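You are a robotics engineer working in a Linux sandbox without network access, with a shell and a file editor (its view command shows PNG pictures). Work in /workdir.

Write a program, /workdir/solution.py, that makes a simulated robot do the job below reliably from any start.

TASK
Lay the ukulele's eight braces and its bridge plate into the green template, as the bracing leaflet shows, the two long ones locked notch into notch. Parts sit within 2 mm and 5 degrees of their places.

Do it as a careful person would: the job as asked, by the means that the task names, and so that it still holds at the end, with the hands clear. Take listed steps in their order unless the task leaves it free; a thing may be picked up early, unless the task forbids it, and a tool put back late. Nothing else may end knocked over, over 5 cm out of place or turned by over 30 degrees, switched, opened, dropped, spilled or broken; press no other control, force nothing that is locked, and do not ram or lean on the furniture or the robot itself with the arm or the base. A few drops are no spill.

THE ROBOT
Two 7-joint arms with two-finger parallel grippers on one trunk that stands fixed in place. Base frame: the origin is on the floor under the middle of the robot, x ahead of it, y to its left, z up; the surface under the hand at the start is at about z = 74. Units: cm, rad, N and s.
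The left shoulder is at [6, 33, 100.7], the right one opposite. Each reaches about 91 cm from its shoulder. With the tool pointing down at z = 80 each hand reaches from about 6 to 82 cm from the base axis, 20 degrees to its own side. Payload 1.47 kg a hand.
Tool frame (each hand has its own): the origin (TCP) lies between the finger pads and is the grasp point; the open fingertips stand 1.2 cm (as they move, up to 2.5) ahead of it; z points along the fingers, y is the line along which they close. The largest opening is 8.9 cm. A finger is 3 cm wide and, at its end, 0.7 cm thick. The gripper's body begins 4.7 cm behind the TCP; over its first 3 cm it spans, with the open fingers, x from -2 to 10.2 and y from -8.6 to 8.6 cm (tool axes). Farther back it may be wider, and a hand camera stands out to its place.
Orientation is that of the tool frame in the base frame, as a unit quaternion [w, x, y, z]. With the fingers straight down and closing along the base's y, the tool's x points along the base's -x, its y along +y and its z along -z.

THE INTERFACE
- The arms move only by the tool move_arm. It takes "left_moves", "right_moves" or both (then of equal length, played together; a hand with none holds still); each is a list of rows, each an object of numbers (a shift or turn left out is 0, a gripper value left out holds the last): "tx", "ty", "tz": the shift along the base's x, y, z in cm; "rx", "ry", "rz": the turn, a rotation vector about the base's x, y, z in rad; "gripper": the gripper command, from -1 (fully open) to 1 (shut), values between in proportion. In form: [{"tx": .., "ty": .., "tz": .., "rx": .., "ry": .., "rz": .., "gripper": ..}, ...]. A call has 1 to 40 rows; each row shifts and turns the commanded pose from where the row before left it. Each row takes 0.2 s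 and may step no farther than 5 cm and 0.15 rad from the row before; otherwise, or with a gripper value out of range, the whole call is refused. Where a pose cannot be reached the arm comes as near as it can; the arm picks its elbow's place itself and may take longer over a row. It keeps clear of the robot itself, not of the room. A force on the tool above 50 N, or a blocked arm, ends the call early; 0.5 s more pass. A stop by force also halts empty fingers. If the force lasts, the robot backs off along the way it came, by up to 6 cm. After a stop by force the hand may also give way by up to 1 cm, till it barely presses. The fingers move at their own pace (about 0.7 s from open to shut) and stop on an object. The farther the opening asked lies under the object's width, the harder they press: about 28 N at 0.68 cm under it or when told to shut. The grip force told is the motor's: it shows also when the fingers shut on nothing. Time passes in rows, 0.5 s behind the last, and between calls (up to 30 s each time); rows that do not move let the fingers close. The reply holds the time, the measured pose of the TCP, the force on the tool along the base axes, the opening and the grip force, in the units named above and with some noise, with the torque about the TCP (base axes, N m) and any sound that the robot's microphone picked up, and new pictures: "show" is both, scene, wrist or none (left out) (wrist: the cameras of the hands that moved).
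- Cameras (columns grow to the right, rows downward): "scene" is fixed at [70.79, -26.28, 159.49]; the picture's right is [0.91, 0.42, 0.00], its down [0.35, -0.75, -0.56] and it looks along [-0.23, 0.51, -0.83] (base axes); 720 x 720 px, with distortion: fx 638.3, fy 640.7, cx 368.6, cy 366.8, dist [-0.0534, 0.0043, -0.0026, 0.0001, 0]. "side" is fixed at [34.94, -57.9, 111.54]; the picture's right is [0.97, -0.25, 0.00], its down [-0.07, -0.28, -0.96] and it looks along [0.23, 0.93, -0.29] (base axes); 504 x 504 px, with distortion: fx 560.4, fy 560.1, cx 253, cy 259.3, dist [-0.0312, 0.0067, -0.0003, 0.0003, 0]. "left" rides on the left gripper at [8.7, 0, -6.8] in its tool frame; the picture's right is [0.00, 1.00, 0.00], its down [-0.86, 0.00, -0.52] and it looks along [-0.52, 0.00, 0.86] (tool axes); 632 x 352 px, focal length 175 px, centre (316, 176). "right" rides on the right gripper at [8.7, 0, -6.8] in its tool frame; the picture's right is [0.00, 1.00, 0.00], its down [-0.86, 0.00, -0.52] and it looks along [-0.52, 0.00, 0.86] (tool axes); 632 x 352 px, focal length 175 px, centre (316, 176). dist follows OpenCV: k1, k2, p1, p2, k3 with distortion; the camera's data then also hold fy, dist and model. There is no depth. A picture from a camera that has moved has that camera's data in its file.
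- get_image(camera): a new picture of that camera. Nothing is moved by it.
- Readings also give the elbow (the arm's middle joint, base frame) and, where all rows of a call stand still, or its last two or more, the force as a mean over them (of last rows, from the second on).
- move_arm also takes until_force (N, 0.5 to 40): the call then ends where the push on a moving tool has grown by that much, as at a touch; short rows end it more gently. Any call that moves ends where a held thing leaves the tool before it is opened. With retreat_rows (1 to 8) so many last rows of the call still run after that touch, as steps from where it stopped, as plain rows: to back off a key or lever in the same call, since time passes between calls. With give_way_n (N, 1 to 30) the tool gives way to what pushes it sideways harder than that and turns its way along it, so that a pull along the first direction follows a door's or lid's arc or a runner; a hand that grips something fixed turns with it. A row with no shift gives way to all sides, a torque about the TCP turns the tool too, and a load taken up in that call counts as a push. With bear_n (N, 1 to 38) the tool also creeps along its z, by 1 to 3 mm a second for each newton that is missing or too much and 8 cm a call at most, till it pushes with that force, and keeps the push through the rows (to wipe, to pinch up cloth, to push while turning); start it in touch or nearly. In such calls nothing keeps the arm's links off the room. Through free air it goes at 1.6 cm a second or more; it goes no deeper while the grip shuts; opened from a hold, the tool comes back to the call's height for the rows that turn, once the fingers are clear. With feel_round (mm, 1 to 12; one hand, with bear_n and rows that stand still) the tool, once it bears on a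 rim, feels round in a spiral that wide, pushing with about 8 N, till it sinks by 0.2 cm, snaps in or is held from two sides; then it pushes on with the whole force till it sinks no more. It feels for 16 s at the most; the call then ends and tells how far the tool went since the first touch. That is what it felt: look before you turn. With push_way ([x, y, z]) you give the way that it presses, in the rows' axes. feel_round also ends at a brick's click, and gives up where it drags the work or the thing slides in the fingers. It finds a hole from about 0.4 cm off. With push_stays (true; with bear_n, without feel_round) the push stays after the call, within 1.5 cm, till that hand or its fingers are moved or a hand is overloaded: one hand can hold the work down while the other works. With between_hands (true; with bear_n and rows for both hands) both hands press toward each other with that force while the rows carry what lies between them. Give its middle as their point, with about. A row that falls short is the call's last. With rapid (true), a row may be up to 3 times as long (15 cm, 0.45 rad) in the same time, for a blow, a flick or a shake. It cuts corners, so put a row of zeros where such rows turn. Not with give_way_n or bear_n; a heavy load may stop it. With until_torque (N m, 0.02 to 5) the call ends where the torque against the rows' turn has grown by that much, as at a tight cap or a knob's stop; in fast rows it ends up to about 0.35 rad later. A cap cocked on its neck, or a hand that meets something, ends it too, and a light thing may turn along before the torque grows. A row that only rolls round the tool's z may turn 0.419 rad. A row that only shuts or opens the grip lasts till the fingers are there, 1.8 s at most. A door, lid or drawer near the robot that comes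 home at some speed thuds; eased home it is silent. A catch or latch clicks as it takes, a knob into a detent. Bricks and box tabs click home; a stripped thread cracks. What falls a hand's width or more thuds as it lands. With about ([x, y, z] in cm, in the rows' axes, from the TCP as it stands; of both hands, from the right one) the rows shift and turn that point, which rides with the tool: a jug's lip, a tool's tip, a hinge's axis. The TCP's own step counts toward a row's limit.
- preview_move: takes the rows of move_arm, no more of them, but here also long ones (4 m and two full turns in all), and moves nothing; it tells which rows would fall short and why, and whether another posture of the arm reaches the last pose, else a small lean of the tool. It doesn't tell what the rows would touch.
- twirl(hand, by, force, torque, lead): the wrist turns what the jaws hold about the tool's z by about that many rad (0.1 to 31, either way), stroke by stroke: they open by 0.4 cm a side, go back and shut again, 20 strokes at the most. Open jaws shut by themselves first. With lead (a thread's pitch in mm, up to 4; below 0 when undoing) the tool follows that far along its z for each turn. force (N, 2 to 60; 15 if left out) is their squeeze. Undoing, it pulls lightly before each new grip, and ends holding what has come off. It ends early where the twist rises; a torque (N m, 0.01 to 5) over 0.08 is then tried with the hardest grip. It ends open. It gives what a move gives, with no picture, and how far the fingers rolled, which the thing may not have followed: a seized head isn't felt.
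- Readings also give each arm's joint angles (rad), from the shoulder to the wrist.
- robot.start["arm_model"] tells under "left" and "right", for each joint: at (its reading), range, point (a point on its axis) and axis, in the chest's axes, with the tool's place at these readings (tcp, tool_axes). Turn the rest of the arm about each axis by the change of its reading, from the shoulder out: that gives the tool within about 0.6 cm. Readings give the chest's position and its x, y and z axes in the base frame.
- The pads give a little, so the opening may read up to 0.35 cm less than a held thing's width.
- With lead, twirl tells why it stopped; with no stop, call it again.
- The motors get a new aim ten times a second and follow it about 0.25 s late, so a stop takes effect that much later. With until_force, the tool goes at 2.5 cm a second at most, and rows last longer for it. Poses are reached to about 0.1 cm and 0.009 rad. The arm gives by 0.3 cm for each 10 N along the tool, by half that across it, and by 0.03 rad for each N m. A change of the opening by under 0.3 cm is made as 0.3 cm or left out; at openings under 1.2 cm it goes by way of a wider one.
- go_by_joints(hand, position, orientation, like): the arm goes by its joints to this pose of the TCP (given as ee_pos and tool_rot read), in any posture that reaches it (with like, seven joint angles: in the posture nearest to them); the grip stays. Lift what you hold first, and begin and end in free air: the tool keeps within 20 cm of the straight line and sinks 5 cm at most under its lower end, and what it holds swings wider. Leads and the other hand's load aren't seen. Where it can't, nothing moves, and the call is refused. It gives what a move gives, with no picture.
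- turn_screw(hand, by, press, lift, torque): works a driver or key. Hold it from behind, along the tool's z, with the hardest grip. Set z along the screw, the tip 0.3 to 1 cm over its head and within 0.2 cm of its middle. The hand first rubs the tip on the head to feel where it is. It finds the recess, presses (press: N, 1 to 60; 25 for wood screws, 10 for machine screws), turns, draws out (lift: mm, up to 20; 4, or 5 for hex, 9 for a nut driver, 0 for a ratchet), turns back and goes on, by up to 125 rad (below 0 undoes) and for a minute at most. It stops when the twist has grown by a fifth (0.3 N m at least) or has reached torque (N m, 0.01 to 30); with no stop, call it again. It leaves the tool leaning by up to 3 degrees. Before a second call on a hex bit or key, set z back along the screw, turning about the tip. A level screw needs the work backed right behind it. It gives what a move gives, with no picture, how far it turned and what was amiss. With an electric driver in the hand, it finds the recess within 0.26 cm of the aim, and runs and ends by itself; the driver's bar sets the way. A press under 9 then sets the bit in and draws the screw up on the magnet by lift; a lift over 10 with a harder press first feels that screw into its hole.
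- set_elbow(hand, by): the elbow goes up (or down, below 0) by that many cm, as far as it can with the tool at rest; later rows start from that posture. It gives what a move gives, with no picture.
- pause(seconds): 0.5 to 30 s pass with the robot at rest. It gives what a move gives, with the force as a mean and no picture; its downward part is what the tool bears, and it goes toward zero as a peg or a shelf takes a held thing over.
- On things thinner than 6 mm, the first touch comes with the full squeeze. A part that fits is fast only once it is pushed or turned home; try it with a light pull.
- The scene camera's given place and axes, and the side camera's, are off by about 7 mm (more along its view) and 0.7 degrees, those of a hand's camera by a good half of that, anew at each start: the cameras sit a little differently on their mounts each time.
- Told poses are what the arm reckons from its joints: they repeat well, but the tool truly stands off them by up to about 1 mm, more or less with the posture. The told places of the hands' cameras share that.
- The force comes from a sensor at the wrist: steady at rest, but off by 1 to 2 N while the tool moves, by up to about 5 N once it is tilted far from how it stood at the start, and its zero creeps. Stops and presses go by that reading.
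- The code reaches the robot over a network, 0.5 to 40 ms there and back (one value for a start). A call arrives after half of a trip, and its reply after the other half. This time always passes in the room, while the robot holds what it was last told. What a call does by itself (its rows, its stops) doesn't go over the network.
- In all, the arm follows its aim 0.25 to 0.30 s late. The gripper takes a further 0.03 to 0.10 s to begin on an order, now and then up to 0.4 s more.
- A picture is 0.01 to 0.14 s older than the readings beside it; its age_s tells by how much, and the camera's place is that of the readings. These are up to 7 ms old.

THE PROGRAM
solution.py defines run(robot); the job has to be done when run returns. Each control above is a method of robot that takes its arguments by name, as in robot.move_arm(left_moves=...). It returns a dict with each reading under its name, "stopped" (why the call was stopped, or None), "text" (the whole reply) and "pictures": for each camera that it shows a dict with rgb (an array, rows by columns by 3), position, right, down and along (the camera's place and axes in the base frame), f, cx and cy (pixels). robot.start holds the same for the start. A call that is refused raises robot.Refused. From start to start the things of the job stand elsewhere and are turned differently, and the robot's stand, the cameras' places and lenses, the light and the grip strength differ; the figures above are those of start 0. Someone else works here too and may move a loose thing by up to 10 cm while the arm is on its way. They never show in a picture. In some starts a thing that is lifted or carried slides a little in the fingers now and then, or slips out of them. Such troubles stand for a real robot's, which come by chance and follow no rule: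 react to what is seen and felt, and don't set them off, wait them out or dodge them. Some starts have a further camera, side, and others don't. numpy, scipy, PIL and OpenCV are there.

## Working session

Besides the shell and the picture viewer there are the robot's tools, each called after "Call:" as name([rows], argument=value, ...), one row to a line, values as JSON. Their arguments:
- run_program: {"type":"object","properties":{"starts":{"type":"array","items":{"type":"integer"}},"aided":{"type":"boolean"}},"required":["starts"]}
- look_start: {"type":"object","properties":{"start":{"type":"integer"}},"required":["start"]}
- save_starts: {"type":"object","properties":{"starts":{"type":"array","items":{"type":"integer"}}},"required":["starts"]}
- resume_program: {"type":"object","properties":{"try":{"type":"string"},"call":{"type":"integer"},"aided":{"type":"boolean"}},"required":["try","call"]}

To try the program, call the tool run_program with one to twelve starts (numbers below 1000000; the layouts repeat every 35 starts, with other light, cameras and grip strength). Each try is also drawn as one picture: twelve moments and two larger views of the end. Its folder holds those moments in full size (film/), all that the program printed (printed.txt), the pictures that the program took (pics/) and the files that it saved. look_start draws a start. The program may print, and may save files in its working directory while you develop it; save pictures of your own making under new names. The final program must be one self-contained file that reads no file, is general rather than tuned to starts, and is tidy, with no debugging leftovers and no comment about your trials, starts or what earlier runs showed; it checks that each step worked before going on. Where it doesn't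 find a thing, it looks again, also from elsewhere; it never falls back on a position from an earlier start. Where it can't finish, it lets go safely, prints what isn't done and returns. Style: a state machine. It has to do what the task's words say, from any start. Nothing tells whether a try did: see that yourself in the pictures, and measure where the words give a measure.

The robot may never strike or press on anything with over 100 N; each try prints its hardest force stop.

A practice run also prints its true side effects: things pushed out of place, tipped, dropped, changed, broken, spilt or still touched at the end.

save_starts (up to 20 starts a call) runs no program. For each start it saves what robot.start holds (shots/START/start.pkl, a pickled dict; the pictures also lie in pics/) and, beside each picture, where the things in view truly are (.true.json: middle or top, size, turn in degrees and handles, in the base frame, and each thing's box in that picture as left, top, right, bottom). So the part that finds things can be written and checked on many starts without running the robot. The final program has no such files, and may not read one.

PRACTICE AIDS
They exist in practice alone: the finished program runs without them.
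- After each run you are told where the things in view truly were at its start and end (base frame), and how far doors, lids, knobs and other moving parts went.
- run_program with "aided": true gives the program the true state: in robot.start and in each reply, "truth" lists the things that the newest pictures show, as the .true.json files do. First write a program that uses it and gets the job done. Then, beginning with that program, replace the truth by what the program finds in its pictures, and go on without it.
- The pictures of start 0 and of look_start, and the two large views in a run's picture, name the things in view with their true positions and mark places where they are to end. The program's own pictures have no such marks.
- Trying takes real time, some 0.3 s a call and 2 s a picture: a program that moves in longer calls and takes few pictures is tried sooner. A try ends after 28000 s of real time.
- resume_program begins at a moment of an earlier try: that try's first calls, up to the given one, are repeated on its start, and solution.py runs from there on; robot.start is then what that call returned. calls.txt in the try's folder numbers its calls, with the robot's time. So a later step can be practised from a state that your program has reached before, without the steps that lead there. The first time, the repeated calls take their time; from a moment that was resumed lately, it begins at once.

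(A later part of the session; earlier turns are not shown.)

View /workdir/w/a.png

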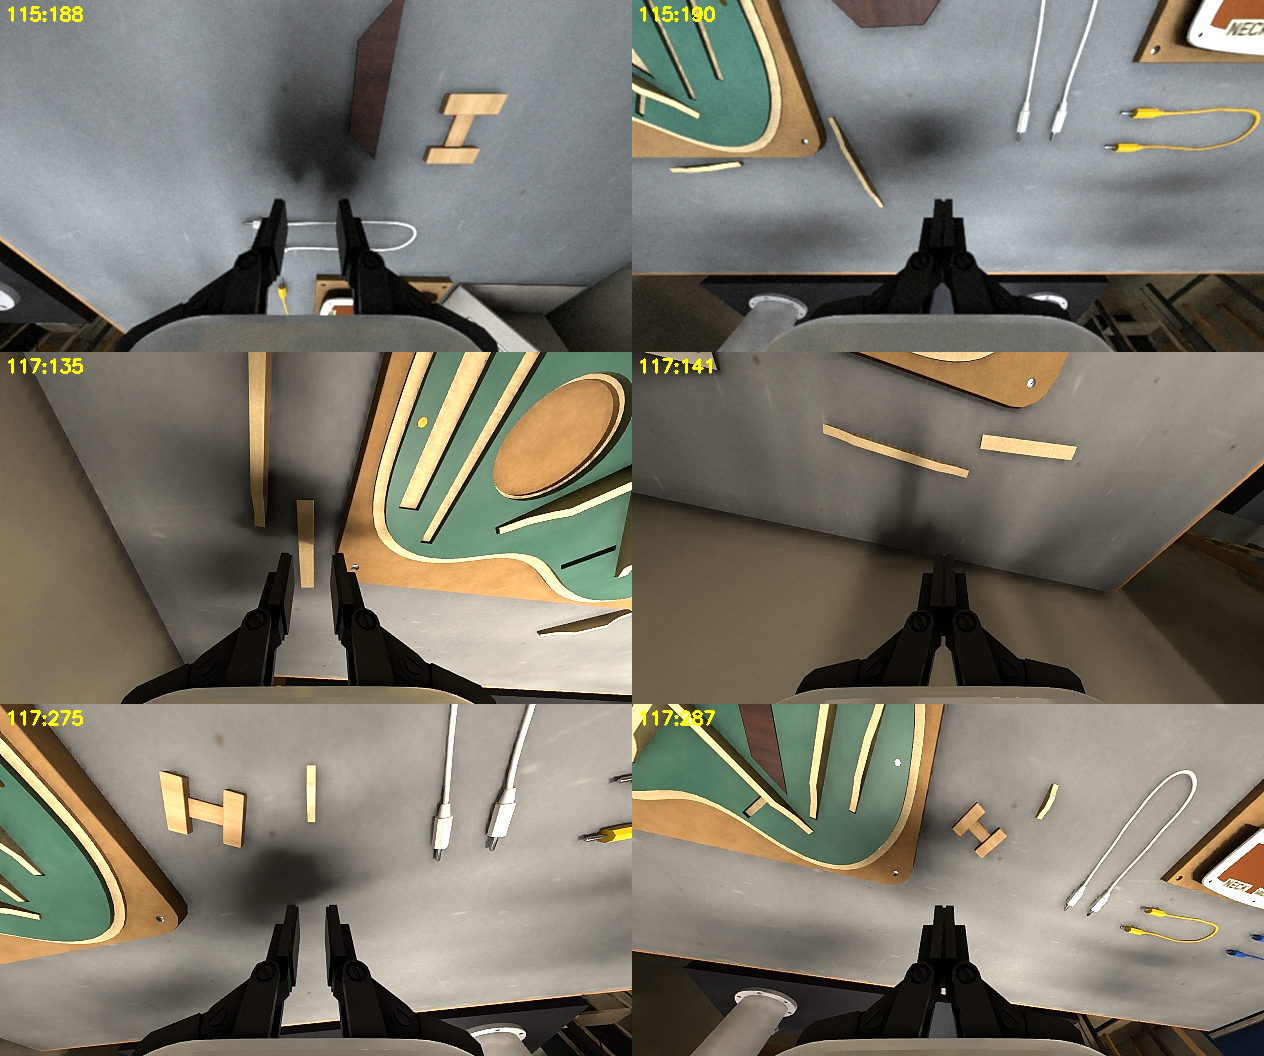

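View /workdir/w/b.png

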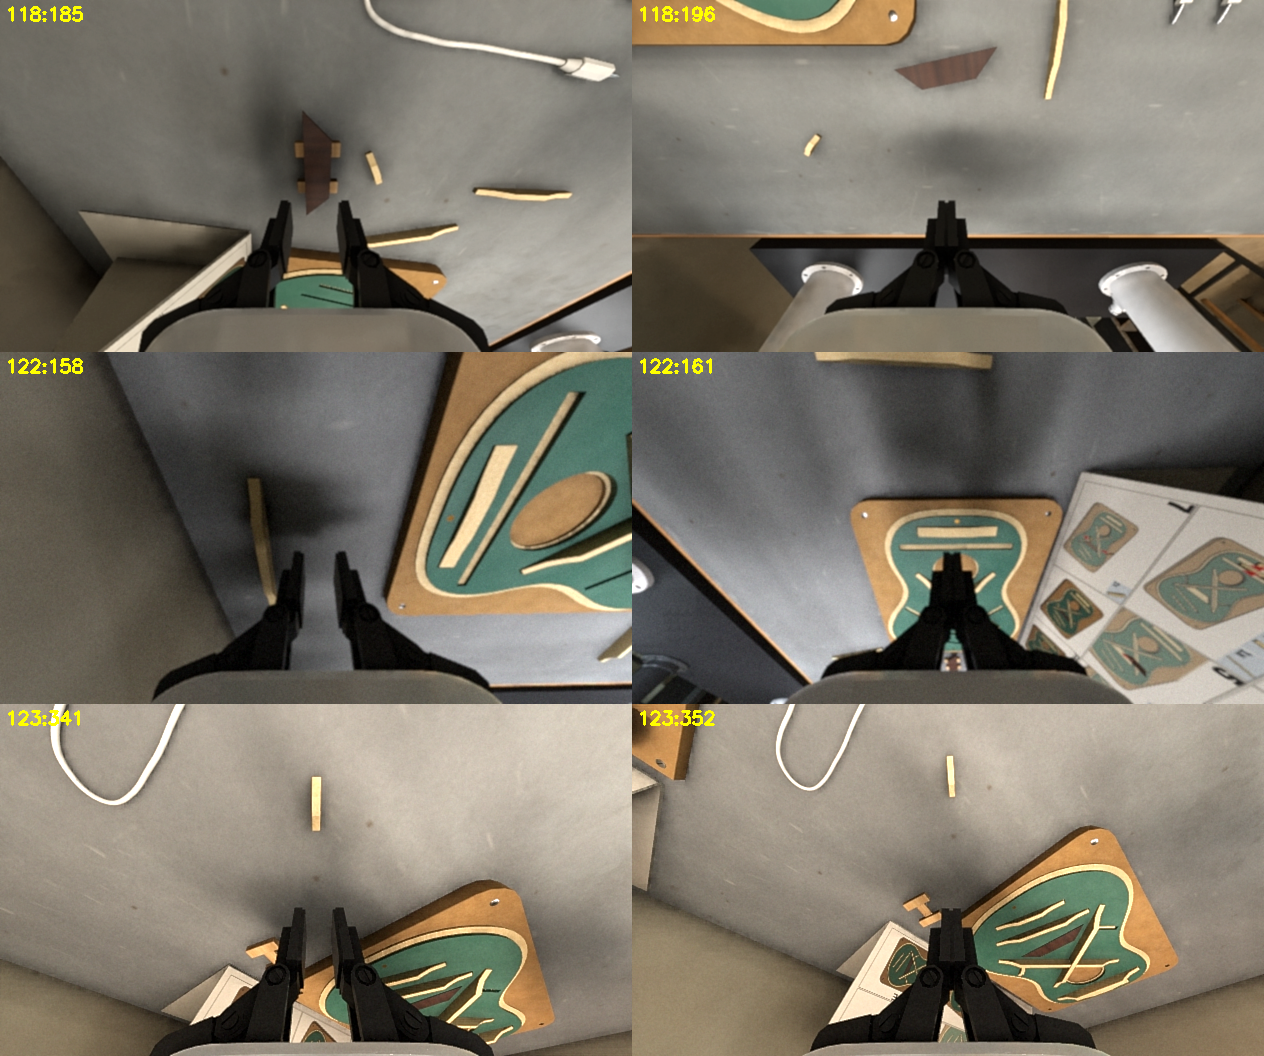

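View /workdir/w/v.png

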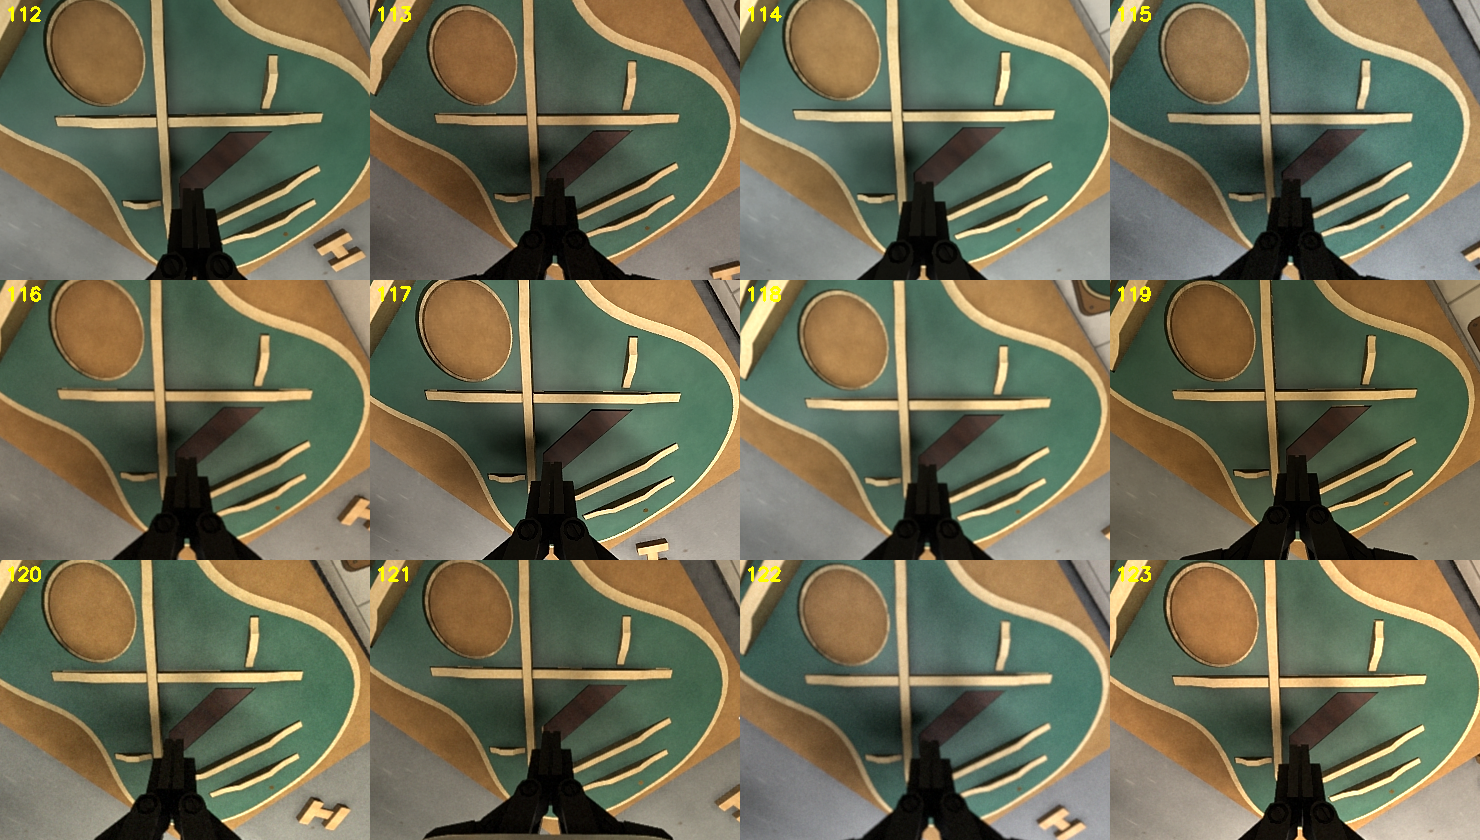

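Call:
run_program(starts=[124,125,126,127,128,129,130,131,132,133,134,275])

```text
start 124: the program ran to its end; ended at 542 s after 289 calls; force stops 0; side effects: none; picture: runs/049_start124/film.png
truly, at the start (base frame, cm): lower cross brace middle [49.5, 57.6, 74.7], turned -177.0 degrees; upper cross brace middle [62.9, 53.6, 74.7], turned 7.0 degrees; transverse bar middle [61.2, 46.9, 74.8], turned -10.0 degrees; neck brace middle [75.9, 60.4, 74.4], turned 168.0 degrees; long tone bar middle [42.8, 6.9, 74.6], turned 151.0 degrees; short tone bar middle [39.3, -7.3, 74.6], turned -29.0 degrees; finger brace middle [54.9, 1.1, 74.5], turned -113.0 degrees; finger brace middle [44.5, 0.9, 74.5], turned -174.0 degrees; bridge plate middle [69.4, -4.1, 75.0], turned -19.0 degrees; white plug middle [52.0, -18.4, 74.5], turned 90.0 degrees; plate rest middle [69.4, -4.1, 74.4], turned -109.0 degrees; white plug middle [52.0, -22.6, 74.5], turned 90.0 degrees; white lead middle [62.0, -20.5, 74.2]
truly, at the end (base frame, cm): lower cross brace middle [63.4, 24.2, 76.6], turned -45.0 degrees; upper cross brace middle [60.6, 24.2, 76.6], turned -135.0 degrees; transverse bar middle [62.1, 36.7, 76.6], turned 0.0 degrees; neck brace middle [62.1, 39.4, 76.2], turned 180.0 degrees; long tone bar middle [61.7, 14.7, 76.5], turned 166.0 degrees; short tone bar middle [61.5, 11.3, 76.4], turned -14.0 degrees; finger brace middle [54.6, 21.9, 76.4], turned -45.0 degrees; finger brace middle [69.4, 21.9, 76.4], turned 45.0 degrees; bridge plate middle [62.0, 19.9, 76.1], turned -90.0 degrees; yellow lead middle [51.0, -41.0, 74.2]; yellow plug middle [48.9, -32.0, 74.5], turned 0.0 degrees; yellow plug middle [53.1, -32.0, 74.5], turned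 0.0 degrees; white plug middle [52.0, -22.6, 74.5], turned 90.0 degrees; white plug middle [52.0, -18.4, 74.5], turned 90.0 degrees; bracing leaflet middle [87.8, 24.2, 87.3], turned -90.0 degrees; white lead middle [62.0, -20.5, 74.2]

start 125: the program ran to its end; ended at 539 s after 290 calls; force stops 0; side effects: none; picture: runs/049_start125/film.png
truly, at the start (base frame, cm): lower cross brace middle [58.9, 58.2, 74.7], turned -4.0 degrees; upper cross brace middle [59.9, 54.3, 74.7], turned -3.0 degrees; transverse bar middle [58.3, 51.4, 74.8], turned 0.0 degrees; neck brace middle [54.5, 45.4, 74.4], turned -12.0 degrees; long tone bar middle [45.3, 24.2, 74.6], turned 106.0 degrees; short tone bar middle [82.9, -4.6, 74.6], turned -155.0 degrees; finger brace middle [55.5, -7.7, 74.5], turned -122.0 degrees; finger brace middle [64.9, 3.0, 74.5], turned 9.0 degrees; bridge plate middle [64.8, -7.9, 75.0], turned 34.0 degrees; plate rest middle [64.8, -7.9, 74.4], turned -56.0 degrees; white plug middle [52.0, -18.4, 74.5], turned 90.0 degrees; white plug middle [52.0, -22.6, 74.5], turned 90.0 degrees; white lead middle [62.0, -20.4, 74.2]; yellow plug middle [48.9, -31.9, 74.5], turned 0.0 degrees; yellow plug middle [53.1, -31.9, 74.5], turned 0.0 degrees
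truly, at the end (base frame, cm): lower cross brace middle [63.4, 24.3, 76.6], turned -45.0 degrees; upper cross brace middle [60.6, 24.2, 76.6], turned -135.0 degrees; transverse bar middle [62.0, 36.8, 76.6], turned 0.0 degrees; neck brace middle [62.1, 39.5, 76.2], turned 0.0 degrees; long tone bar middle [61.7, 14.8, 76.5], turned 166.0 degrees; short tone bar middle [61.4, 11.3, 76.4], turned -14.0 degrees; finger brace middle [69.5, 22.0, 76.4], turned 45.0 degrees; finger brace middle [54.6, 21.9, 76.4], turned 135.0 degrees; bridge plate middle [62.0, 19.9, 76.1], turned -90.0 degrees; yellow lead middle [51.1, -41.0, 74.2]; yellow plug middle [48.9, -31.9, 74.5], turned 0.0 degrees; yellow plug middle [53.1, -31.9, 74.5], turned 0.0 degrees; white plug middle [52.0, -22.6, 74.5], turned 90.0 degrees; white plug middle [52.0, -18.4, 74.5], turned 90.0 degrees; bracing leaflet middle [86.7, 22.9, 87.3], turned -90.0 degrees; white lead middle [62.0, -20.4, 74.2]

start 126: the program ran to its end; ended at 633 s after 342 calls; force stops 0; side effects: none; picture: runs/049_start126/film.png
truly, at the start (base frame, cm): lower cross brace middle [60.9, 65.0, 74.7], turned -10.0 degrees; upper cross brace middle [56.6, 59.5, 74.7], turned -3.0 degrees; transverse bar middle [60.0, 55.2, 74.8], turned 1.0 degrees; neck brace middle [54.3, 50.3, 74.4], turned -4.0 degrees; long tone bar middle [45.7, -2.2, 74.6], turned -14.0 degrees; short tone bar middle [43.7, 10.9, 74.6], turned 38.0 degrees; finger brace middle [69.4, 7.0, 74.5], turned -10.0 degrees; finger brace middle [54.9, 0.2, 74.5], turned 102.0 degrees; bridge plate middle [73.7, -1.1, 75.0], turned 37.0 degrees; white plug middle [52.0, -13.4, 74.5], turned 90.0 degrees; white plug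 middle [52.0, -17.6, 74.5], turned 90.0 degrees; white lead middle [62.0, -15.5, 74.2]; plate rest middle [73.7, -1.1, 74.4], turned -53.0 degrees; yellow plug middle [48.9, -27.0, 74.5], turned 0.0 degrees; yellow plug middle [53.1, -27.0, 74.5], turned 0.0 degrees
truly, at the end (base frame, cm): lower cross brace middle [63.4, 29.3, 76.6], turned -45.0 degrees; upper cross brace middle [60.5, 29.2, 76.6], turned -135.0 degrees; transverse bar middle [62.1, 41.7, 76.6], turned 0.0 degrees; neck brace middle [62.1, 44.4, 76.2], turned 0.0 degrees; long tone bar middle [61.6, 19.6, 76.5], turned -14.0 degrees; short tone bar middle [61.5, 16.3, 76.4], turned -14.0 degrees; finger brace middle [54.6, 26.9, 76.4], turned -45.0 degrees; finger brace middle [69.5, 26.9, 76.4], turned -135.0 degrees; bridge plate middle [61.9, 24.9, 76.1], turned -90.0 degrees; yellow lead middle [51.0, -36.0, 74.2]; yellow plug middle [48.9, -27.0, 74.5], turned 0.0 degrees; yellow plug middle [53.1, -27.0, 74.5], turned 0.0 degrees; white plug middle [52.0, -17.6, 74.5], turned 90.0 degrees; bracing leaflet middle [86.7, 29.4, 87.3], turned -93.0 degrees; white plug middle [52.0, -13.4, 74.5], turned 90.0 degrees; white lead middle [62.0, -15.5, 74.2]

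start 127: the program ran to its end; ended at 487 s after 257 calls; force stops 0; side effects: none; picture: runs/049_start127/film.png
truly, at the start (base frame, cm): lower cross brace middle [50.5, 58.2, 74.7], turned -175.0 degrees; upper cross brace middle [60.1, 54.2, 74.7], turned 1.0 degrees; transverse bar middle [76.7, 50.7, 74.8], turned 1.0 degrees; neck brace middle [60.5, 49.7, 74.4], turned -165.0 degrees; long tone bar middle [57.6, 2.1, 74.6], turned 11.0 degrees; short tone bar middle [79.2, -3.5, 74.6], turned 117.0 degrees; finger brace middle [41.8, 7.1, 74.5], turned 179.0 degrees; finger brace middle [52.6, -7.7, 74.5], turned 133.0 degrees; bridge plate middle [63.7, -7.3, 75.0], turned -9.0 degrees; plate rest middle [63.7, -7.3, 74.4], turned -99.0 degrees; white plug middle [52.0, -18.4, 74.5], turned 90.0 degrees; white lead middle [62.0, -20.4, 74.2]; white plug middle [52.0, -22.6, 74.5], turned 90.0 degrees; yellow plug middle [53.1, -31.9, 74.5], turned 0.0 degrees; yellow plug middle [48.9, -31.9, 74.5], turned 0.0 degrees
truly, at the end (base frame, cm): lower cross brace middle [63.4, 24.2, 76.6], turned -45.0 degrees; upper cross brace middle [60.6, 24.2, 76.6], turned -135.0 degrees; transverse bar middle [62.1, 36.8, 76.6], turned 0.0 degrees; neck brace middle [62.1, 39.4, 76.2], turned -180.0 degrees; long tone bar middle [61.6, 14.7, 76.5], turned 166.0 degrees; short tone bar middle [61.4, 11.3, 76.4], turned 166.0 degrees; finger brace middle [69.4, 21.9, 76.4], turned -134.0 degrees; finger brace middle [54.6, 21.9, 76.4], turned 135.0 degrees; bridge plate middle [62.0, 19.9, 76.1], turned -90.0 degrees; yellow lead middle [51.1, -41.0, 74.2]; yellow plug middle [48.9, -31.9, 74.5], turned 0.0 degrees; yellow plug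 middle [53.1, -31.9, 74.5], turned 0.0 degrees; white plug middle [52.0, -22.6, 74.5], turned 90.0 degrees; white plug middle [52.0, -18.4, 74.5], turned 90.0 degrees; bracing leaflet middle [88.4, 24.5, 87.3], turned -90.0 degrees; white lead middle [62.0, -20.4, 74.2]

start 128: the program ran to its end; ended at 542 s after 294 calls; force stops 0; side effects: none; picture: runs/049_start128/film.png
truly, at the start (base frame, cm): lower cross brace middle [60.2, 60.9, 74.7], turned -2.0 degrees; upper cross brace middle [60.7, 55.4, 74.7], turned -2.0 degrees; transverse bar middle [56.9, 50.0, 74.8], turned 1.0 degrees; neck brace middle [52.2, 46.4, 74.4], turned 2.0 degrees; long tone bar middle [52.4, -3.4, 74.6], turned -84.0 degrees; short tone bar middle [58.7, -5.6, 74.6], turned 124.0 degrees; finger brace middle [59.5, 3.4, 74.5], turned -32.0 degrees; finger brace middle [55.0, -14.6, 74.5], turned -157.0 degrees; bridge plate middle [70.2, -2.1, 75.0], turned -8.0 degrees; white plug middle [52.0, -18.4, 74.5], turned 90.0 degrees; white plug middle [52.0, -22.6, 74.5], turned 90.0 degrees; white lead middle [62.0, -20.4, 74.2]; yellow plug middle [48.9, -31.9, 74.5], turned 0.0 degrees; yellow plug middle [53.1, -31.9, 74.5], turned 0.0 degrees
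truly, at the end (base frame, cm): lower cross brace middle [63.4, 24.3, 76.6], turned -45.0 degrees; upper cross brace middle [60.6, 24.2, 76.6], turned -135.0 degrees; transverse bar middle [62.1, 36.8, 76.6], turned 0.0 degrees; neck brace middle [62.1, 39.5, 76.2], turned 0.0 degrees; long tone bar middle [61.7, 14.7, 76.5], turned -14.0 degrees; short tone bar middle [61.5, 11.3, 76.4], turned 166.0 degrees; finger brace middle [69.4, 21.9, 76.4], turned 45.0 degrees; finger brace middle [54.6, 21.9, 76.4], turned -45.0 degrees; bridge plate middle [62.1, 19.9, 76.1], turned -90.0 degrees; yellow lead middle [51.1, -41.0, 74.2]; yellow plug middle [48.9, -31.9, 74.5], turned 0.0 degrees; yellow plug middle [53.1, -31.9, 74.5], turned 0.0 degrees; white plug middle [52.0, -22.6, 74.5], turned 90.0 degrees; bracing leaflet middle [87.1, 33.7, 87.3], turned -87.0 degrees; white plug middle [52.0, -18.4, 74.5], turned 90.0 degrees; white lead middle [62.0, -20.4, 74.2]

start 129: the program ran to its end; ended at 479 s after 258 calls; force stops 0; side effects: none; picture: runs/049_start129/film.png
truly, at the start (base frame, cm): lower cross brace middle [46.6, 59.3, 74.7], turned -6.0 degrees; upper cross brace middle [56.9, 53.6, 74.7], turned 3.0 degrees; transverse bar middle [67.2, 50.4, 74.8], turned 1.0 degrees; neck brace middle [67.3, 45.9, 74.4], turned 4.0 degrees; long tone bar middle [39.7, 4.8, 74.6], turned -91.0 degrees; short tone bar middle [44.8, 5.3, 74.6], turned -72.0 degrees; finger brace middle [66.8, -9.7, 74.5], turned -123.0 degrees; finger brace middle [56.3, -0.1, 74.5], turned 26.0 degrees; bridge plate middle [66.0, -0.5, 75.0], turned 24.0 degrees; white plug middle [52.0, -18.4, 74.5], turned 90.0 degrees; white plug middle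 [52.0, -22.6, 74.5], turned 90.0 degrees; plate rest middle [66.0, -0.5, 74.4], turned -66.0 degrees; white lead middle [62.0, -20.5, 74.2]; yellow plug middle [48.9, -32.0, 74.5], turned 0.0 degrees; yellow plug middle [53.1, -32.0, 74.5], turned 0.0 degrees
truly, at the end (base frame, cm): lower cross brace middle [63.4, 24.2, 76.6], turned -45.0 degrees; upper cross brace middle [60.6, 24.2, 76.6], turned -135.0 degrees; transverse bar middle [62.1, 36.7, 76.6], turned 0.0 degrees; neck brace middle [62.1, 39.4, 76.2], turned 0.0 degrees; long tone bar middle [61.7, 14.7, 76.5], turned -14.0 degrees; short tone bar middle [61.5, 11.3, 76.4], turned -14.0 degrees; finger brace middle [54.6, 21.9, 76.4], turned -45.0 degrees; finger brace middle [69.4, 21.8, 76.4], turned -135.0 degrees; bridge plate middle [62.1, 19.9, 76.1], turned -90.0 degrees; yellow lead middle [51.0, -41.0, 74.2]; yellow plug middle [48.9, -32.0, 74.5], turned 0.0 degrees; yellow plug middle [53.1, -32.0, 74.5], turned 0.0 degrees; white plug middle [52.0, -22.6, 74.5], turned 90.0 degrees; white plug middle [52.0, -18.4, 74.5], turned 90.0 degrees; bracing leaflet middle [85.8, 23.1, 87.3], turned -90.0 degrees; white lead middle [62.0, -20.5, 74.2]

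start 130: the program ran to its end; ended at 463 s after 250 calls; force stops 0; side effects: none; picture: runs/049_start130/film.png
truly, at the start (base frame, cm): lower cross brace middle [63.2, 52.2, 74.7], turned 1.0 degrees; upper cross brace middle [56.2, 55.3, 74.7], turned 3.0 degrees; transverse bar middle [57.4, 49.5, 74.8], turned -179.0 degrees; neck brace middle [52.8, 46.0, 74.4], turned -179.0 degrees; long tone bar middle [35.8, 10.1, 74.6], turned 153.0 degrees; short tone bar middle [53.7, -1.3, 74.6], turned 4.0 degrees; finger brace middle [56.4, -10.9, 74.5], turned -8.0 degrees; finger brace middle [39.9, 24.4, 74.5], turned -51.0 degrees; bridge plate middle [65.2, -4.9, 75.0], turned -7.0 degrees; white plug middle [52.0, -18.4, 74.5], turned 90.0 degrees; white plug middle [52.0, -22.6, 74.5], turned 90.0 degrees; plate rest middle [65.2, -4.9, 74.4], turned -97.0 degrees; white lead middle [62.0, -20.4, 74.2]; yellow plug middle [48.9, -31.9, 74.5], turned 0.0 degrees; yellow plug middle [53.1, -31.9, 74.5], turned 0.0 degrees; yellow lead middle [51.1, -41.0, 74.2]
truly, at the end (base frame, cm): lower cross brace middle [63.4, 24.3, 76.6], turned -45.0 degrees; upper cross brace middle [60.6, 24.2, 76.6], turned -135.0 degrees; transverse bar middle [62.1, 36.8, 76.6], turned 180.0 degrees; neck brace middle [62.0, 39.4, 76.2], turned 180.0 degrees; long tone bar middle [61.7, 14.7, 76.5], turned 166.0 degrees; short tone bar middle [61.5, 11.3, 76.4], turned 166.0 degrees; finger brace middle [54.6, 21.9, 76.4], turned -45.0 degrees; finger brace middle [69.4, 21.9, 76.4], turned 45.0 degrees; bridge plate middle [62.0, 19.9, 76.1], turned -90.0 degrees; yellow lead middle [51.1, -41.0, 74.2]; yellow plug middle [48.9, -31.9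, 74.5], turned 0.0 degrees; yellow plug middle [53.1, -31.9, 74.5], turned 0.0 degrees; white plug middle [52.0, -22.6, 74.5], turned 90.0 degrees; bracing leaflet middle [86.1, 30.0, 87.3], turned -88.0 degrees; white plug middle [52.0, -18.4, 74.5], turned 90.0 degrees; white lead middle [62.0, -20.4, 74.2]

start 131: the program ran to its end; ended at 534 s after 287 calls; force stops 0; side effects: none; picture: runs/049_start131/film.png
truly, at the start (base frame, cm): lower cross brace middle [59.5, 60.4, 74.7], turned 5.0 degrees; upper cross brace middle [60.6, 54.9, 74.7], turned -9.0 degrees; transverse bar middle [65.9, 48.4, 74.8], turned 6.0 degrees; neck brace middle [40.6, 41.3, 74.4], turned -26.0 degrees; long tone bar middle [61.5, 3.3, 74.6], turned 7.0 degrees; short tone bar middle [63.6, -6.3, 74.6], turned -113.0 degrees; finger brace middle [70.9, -0.9, 74.5], turned 169.0 degrees; finger brace middle [43.9, 0.7, 74.5], turned -5.0 degrees; bridge plate middle [70.8, -8.5, 75.0], turned 9.0 degrees; white plug middle [52.0, -18.4, 74.5], turned 90.0 degrees; white plug middle [52.0, -22.6, 74.5], turned 90.0 degrees; white lead middle [62.0, -20.4, 74.2]; yellow plug middle [48.9, -31.9, 74.5], turned 0.0 degrees; yellow plug middle [53.1, -31.9, 74.5], turned 0.0 degrees; plate rest middle [70.8, -8.5, 74.4], turned -81.0 degrees
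truly, at the end (base frame, cm): lower cross brace middle [63.4, 24.3, 76.6], turned -45.0 degrees; upper cross brace middle [60.5, 24.3, 76.6], turned -135.0 degrees; transverse bar middle [62.1, 36.7, 76.6], turned 0.0 degrees; neck brace middle [62.1, 39.5, 76.2], turned 0.0 degrees; long tone bar middle [61.7, 14.7, 76.5], turned 166.0 degrees; short tone bar middle [61.4, 11.3, 76.4], turned -14.0 degrees; finger brace middle [54.6, 21.8, 76.4], turned 135.0 degrees; finger brace middle [69.4, 21.9, 76.4], turned 45.0 degrees; bridge plate middle [62.1, 19.9, 76.1], turned -90.0 degrees; yellow lead middle [51.1, -41.0, 74.2]; yellow plug middle [48.9, -31.9, 74.5], turned 0.0 degrees; yellow plug middle [53.1, -31.9, 74.5], turned 0.0 degrees; white plug middle [52.0, -22.6, 74.5], turned 90.0 degrees; white plug middle [52.0, -18.4, 74.5], turned 90.0 degrees; bracing leaflet middle [87.0, 25.5, 87.3], turned -93.0 degrees; white lead middle [62.0, -20.4, 74.2]

start 132: the program ran to its end; ended at 534 s after 285 calls; force stops 0; side effects: none; picture: runs/049_start132/film.png
truly, at the start (base frame, cm): lower cross brace middle [57.8, 64.8, 74.7], turned 11.0 degrees; upper cross brace middle [57.0, 60.1, 74.7], turned -1.0 degrees; transverse bar middle [64.9, 55.4, 74.8], turned -7.0 degrees; neck brace middle [48.4, 52.5, 74.4], turned -30.0 degrees; long tone bar middle [57.9, -4.2, 74.6], turned -109.0 degrees; short tone bar middle [50.2, 6.7, 74.6], turned 17.0 degrees; finger brace middle [41.3, 29.2, 74.5], turned -83.0 degrees; finger brace middle [81.8, 3.6, 74.5], turned 87.0 degrees; bridge plate middle [67.2, -1.7, 75.0], turned 18.0 degrees; white plug middle [52.0, -13.4, 74.5], turned 90.0 degrees; plate rest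 middle [67.2, -1.7, 74.4], turned -72.0 degrees; white plug middle [52.0, -17.6, 74.5], turned 90.0 degrees; white lead middle [62.0, -15.4, 74.2]; yellow plug middle [48.9, -26.9, 74.5], turned 0.0 degrees; yellow plug middle [53.1, -26.9, 74.5], turned 0.0 degrees
truly, at the end (base frame, cm): lower cross brace middle [63.4, 29.2, 76.6], turned -45.0 degrees; upper cross brace middle [60.5, 29.2, 76.6], turned -135.0 degrees; transverse bar middle [62.0, 41.8, 76.6], turned 0.0 degrees; neck brace middle [62.1, 44.4, 76.2], turned 0.0 degrees; long tone bar middle [61.6, 19.7, 76.5], turned -14.0 degrees; short tone bar middle [61.4, 16.3, 76.4], turned 166.0 degrees; finger brace middle [69.4, 26.9, 76.4], turned 45.0 degrees; finger brace middle [54.6, 26.8, 76.4], turned 135.0 degrees; bridge plate middle [62.1, 24.9, 76.1], turned -90.0 degrees; yellow lead middle [51.1, -36.0, 74.2]; yellow plug middle [48.9, -26.9, 74.5], turned 0.0 degrees; yellow plug middle [53.1, -26.9, 74.5], turned 0.0 degrees; bracing leaflet middle [87.4, 36.8, 87.3], turned -90.0 degrees; white plug middle [52.0, -17.6, 74.5], turned 90.0 degrees; white plug middle [52.0, -13.4, 74.5], turned 90.0 degrees; white lead middle [62.0, -15.4, 74.2]

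start 133: the program ran to its end; ended at 532 s after 287 calls; force stops 0; side effects: none; picture: runs/049_start133/film.png
truly, at the start (base frame, cm): lower cross brace middle [61.5, 58.0, 74.7], turned 0.0 degrees; upper cross brace middle [68.2, 60.9, 74.7], turned 2.0 degrees; transverse bar middle [50.4, 52.4, 74.8], turned 169.0 degrees; neck brace middle [66.5, 49.1, 74.4], turned 14.0 degrees; long tone bar middle [53.9, -9.1, 74.6], turned -75.0 degrees; short tone bar middle [65.3, -12.9, 74.6], turned 172.0 degrees; finger brace middle [72.6, -9.2, 74.5], turned -102.0 degrees; finger brace middle [53.8, 1.0, 74.5], turned 13.0 degrees; bridge plate middle [68.5, 0.2, 75.0], turned -31.0 degrees; white plug middle [52.0, -18.4, 74.5], turned 90.0 degrees; white plug middle [52.0, -22.6, 74.5], turned 90.0 degrees; white lead middle [62.0, -20.4, 74.2]; plate rest middle [68.5, 0.2, 74.4], turned -121.0 degrees; yellow plug middle [53.1, -31.9, 74.5], turned 0.0 degrees; yellow plug middle [48.9, -31.9, 74.5], turned 0.0 degrees; yellow lead middle [51.1, -41.0, 74.2]
truly, at the end (base frame, cm): lower cross brace middle [63.4, 24.2, 76.6], turned -45.0 degrees; upper cross brace middle [60.5, 24.2, 76.6], turned -135.0 degrees; transverse bar middle [62.0, 36.8, 76.6], turned -180.0 degrees; neck brace middle [62.1, 39.4, 76.2], turned 0.0 degrees; long tone bar middle [61.7, 14.7, 76.5], turned -14.0 degrees; short tone bar middle [61.5, 11.3, 76.4], turned 166.0 degrees; finger brace middle [54.6, 21.9, 76.4], turned -45.0 degrees; finger brace middle [69.4, 21.9, 76.4], turned -135.0 degrees; bridge plate middle [62.0, 19.9, 76.1], turned -90.0 degrees; yellow lead middle [51.1, -41.0, 74.2]; yellow plug middle [48.9, -31.9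, 74.5], turned 0.0 degrees; yellow plug middle [53.1, -31.9, 74.5], turned 0.0 degrees; white plug middle [52.0, -22.6, 74.5], turned 90.0 degrees; white plug middle [52.0, -18.4, 74.5], turned 90.0 degrees; bracing leaflet middle [86.3, 21.4, 87.3], turned -88.0 degrees; white lead middle [62.0, -20.4, 74.2]

start 134: the program ran to its end; ended at 494 s after 271 calls; force stops 0; side effects: none; picture: runs/049_start134/film.png
truly, at the start (base frame, cm): lower cross brace middle [60.0, 60.0, 74.7], turned -175.0 degrees; upper cross brace middle [61.4, 55.5, 74.7], turned 1.0 degrees; transverse bar middle [64.9, 51.5, 74.8], turned 3.0 degrees; neck brace middle [66.5, 47.4, 74.4], turned -12.0 degrees; long tone bar middle [41.3, -1.0, 74.6], turned 88.0 degrees; short tone bar middle [61.5, -0.1, 74.6], turned -80.0 degrees; finger brace middle [55.4, 3.4, 74.5], turned -104.0 degrees; finger brace middle [52.5, -3.3, 74.5], turned -103.0 degrees; bridge plate middle [70.7, -6.9, 75.0], turned -20.0 degrees; white plug middle [52.0, -18.4, 74.5], turned 90.0 degrees; white plug middle [52.0, -22.6, 74.5], turned 90.0 degrees; white lead middle [62.0, -20.4, 74.2]; plate rest middle [70.7, -6.9, 74.4], turned -110.0 degrees; yellow plug middle [48.9, -31.9, 74.5], turned 0.0 degrees; yellow plug middle [53.1, -31.9, 74.5], turned 0.0 degrees; yellow lead middle [51.1, -41.0, 74.2]
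truly, at the end (base frame, cm): lower cross brace middle [63.4, 24.2, 76.6], turned -45.0 degrees; upper cross brace middle [60.5, 24.2, 76.6], turned -135.0 degrees; transverse bar middle [62.0, 36.8, 76.6], turned 0.0 degrees; neck brace middle [62.0, 39.4, 76.2], turned 0.0 degrees; long tone bar middle [61.7, 14.7, 76.5], turned 166.0 degrees; short tone bar middle [61.5, 11.3, 76.4], turned -14.0 degrees; finger brace middle [69.4, 21.9, 76.4], turned 45.0 degrees; finger brace middle [54.6, 21.9, 76.4], turned -45.0 degrees; bridge plate middle [61.9, 19.9, 76.1], turned -90.0 degrees; yellow lead middle [51.1, -41.0, 74.2]; yellow plug middle [48.9, -31.9, 74.5], turned 0.0 degrees; yellow plug middle [53.1, -31.9, 74.5], turned 0.0 degrees; white plug middle [52.0, -22.6, 74.5], turned 90.0 degrees; white plug middle [52.0, -18.4, 74.5], turned 90.0 degrees; bracing leaflet middle [86.6, 23.5, 87.3], turned -92.0 degrees; white lead middle [62.0, -20.4, 74.2]

start 275: the program ran to its end; ended at 565 s after 295 calls; force stops 0; side effects: none; picture: runs/049_start275/film.png
truly, at the start (base frame, cm): lower cross brace middle [60.8, 64.7, 74.7], turned -10.0 degrees; upper cross brace middle [73.1, 60.3, 74.7], turned 0.0 degrees; transverse bar middle [55.8, 57.5, 74.8], turned -3.0 degrees; neck brace middle [67.6, 50.4, 74.4], turned -14.0 degrees; long tone bar middle [76.9, 18.3, 74.6], turned -90.0 degrees; short tone bar middle [58.4, 4.6, 74.6], turned -61.0 degrees; finger brace middle [51.2, 2.9, 74.5], turned 18.0 degrees; finger brace middle [62.7, -8.3, 74.5], turned 16.0 degrees; bridge plate middle [73.5, 1.4, 75.0], turned -29.0 degrees; white plug middle [52.0, -13.4, 74.5], turned 90.0 degrees; white plug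 middle [52.0, -17.6, 74.5], turned 90.0 degrees; white lead middle [62.0, -15.5, 74.2]; plate rest middle [73.5, 1.4, 74.4], turned -119.0 degrees; yellow plug middle [48.9, -27.0, 74.5], turned 0.0 degrees; yellow plug middle [53.1, -27.0, 74.5], turned 0.0 degrees
truly, at the end (base frame, cm): lower cross brace middle [63.4, 29.2, 76.6], turned -45.0 degrees; upper cross brace middle [60.6, 29.2, 76.6], turned -135.0 degrees; transverse bar middle [62.1, 41.7, 76.6], turned 0.0 degrees; neck brace middle [62.1, 44.4, 76.2], turned 0.0 degrees; long tone bar middle [61.7, 19.7, 76.5], turned -14.0 degrees; short tone bar middle [61.5, 16.2, 76.4], turned -14.0 degrees; finger brace middle [69.4, 26.8, 76.4], turned -135.0 degrees; finger brace middle [54.6, 26.9, 76.4], turned 135.0 degrees; bridge plate middle [62.0, 24.9, 76.1], turned -90.0 degrees; yellow lead middle [51.0, -36.0, 74.2]; yellow plug middle [48.9, -27.0, 74.5], turned 0.0 degrees; yellow plug middle [53.1, -27.0, 74.5], turned 0.0 degrees; white plug middle [52.0, -17.6, 74.5], turned 90.0 degrees; bracing leaflet middle [88.4, 29.5, 87.3], turned -90.0 degrees; white plug middle [52.0, -13.4, 74.5], turned 90.0 degrees; white lead middle [62.0, -15.5, 74.2]
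```

```bash
cd /workdir && cmp solution.py w/final2.py && echo same && ls runs | tail -3 && cat runs/049_*/printed.txt | head
```

```text
same
049_start133
049_start134
049_start275
```

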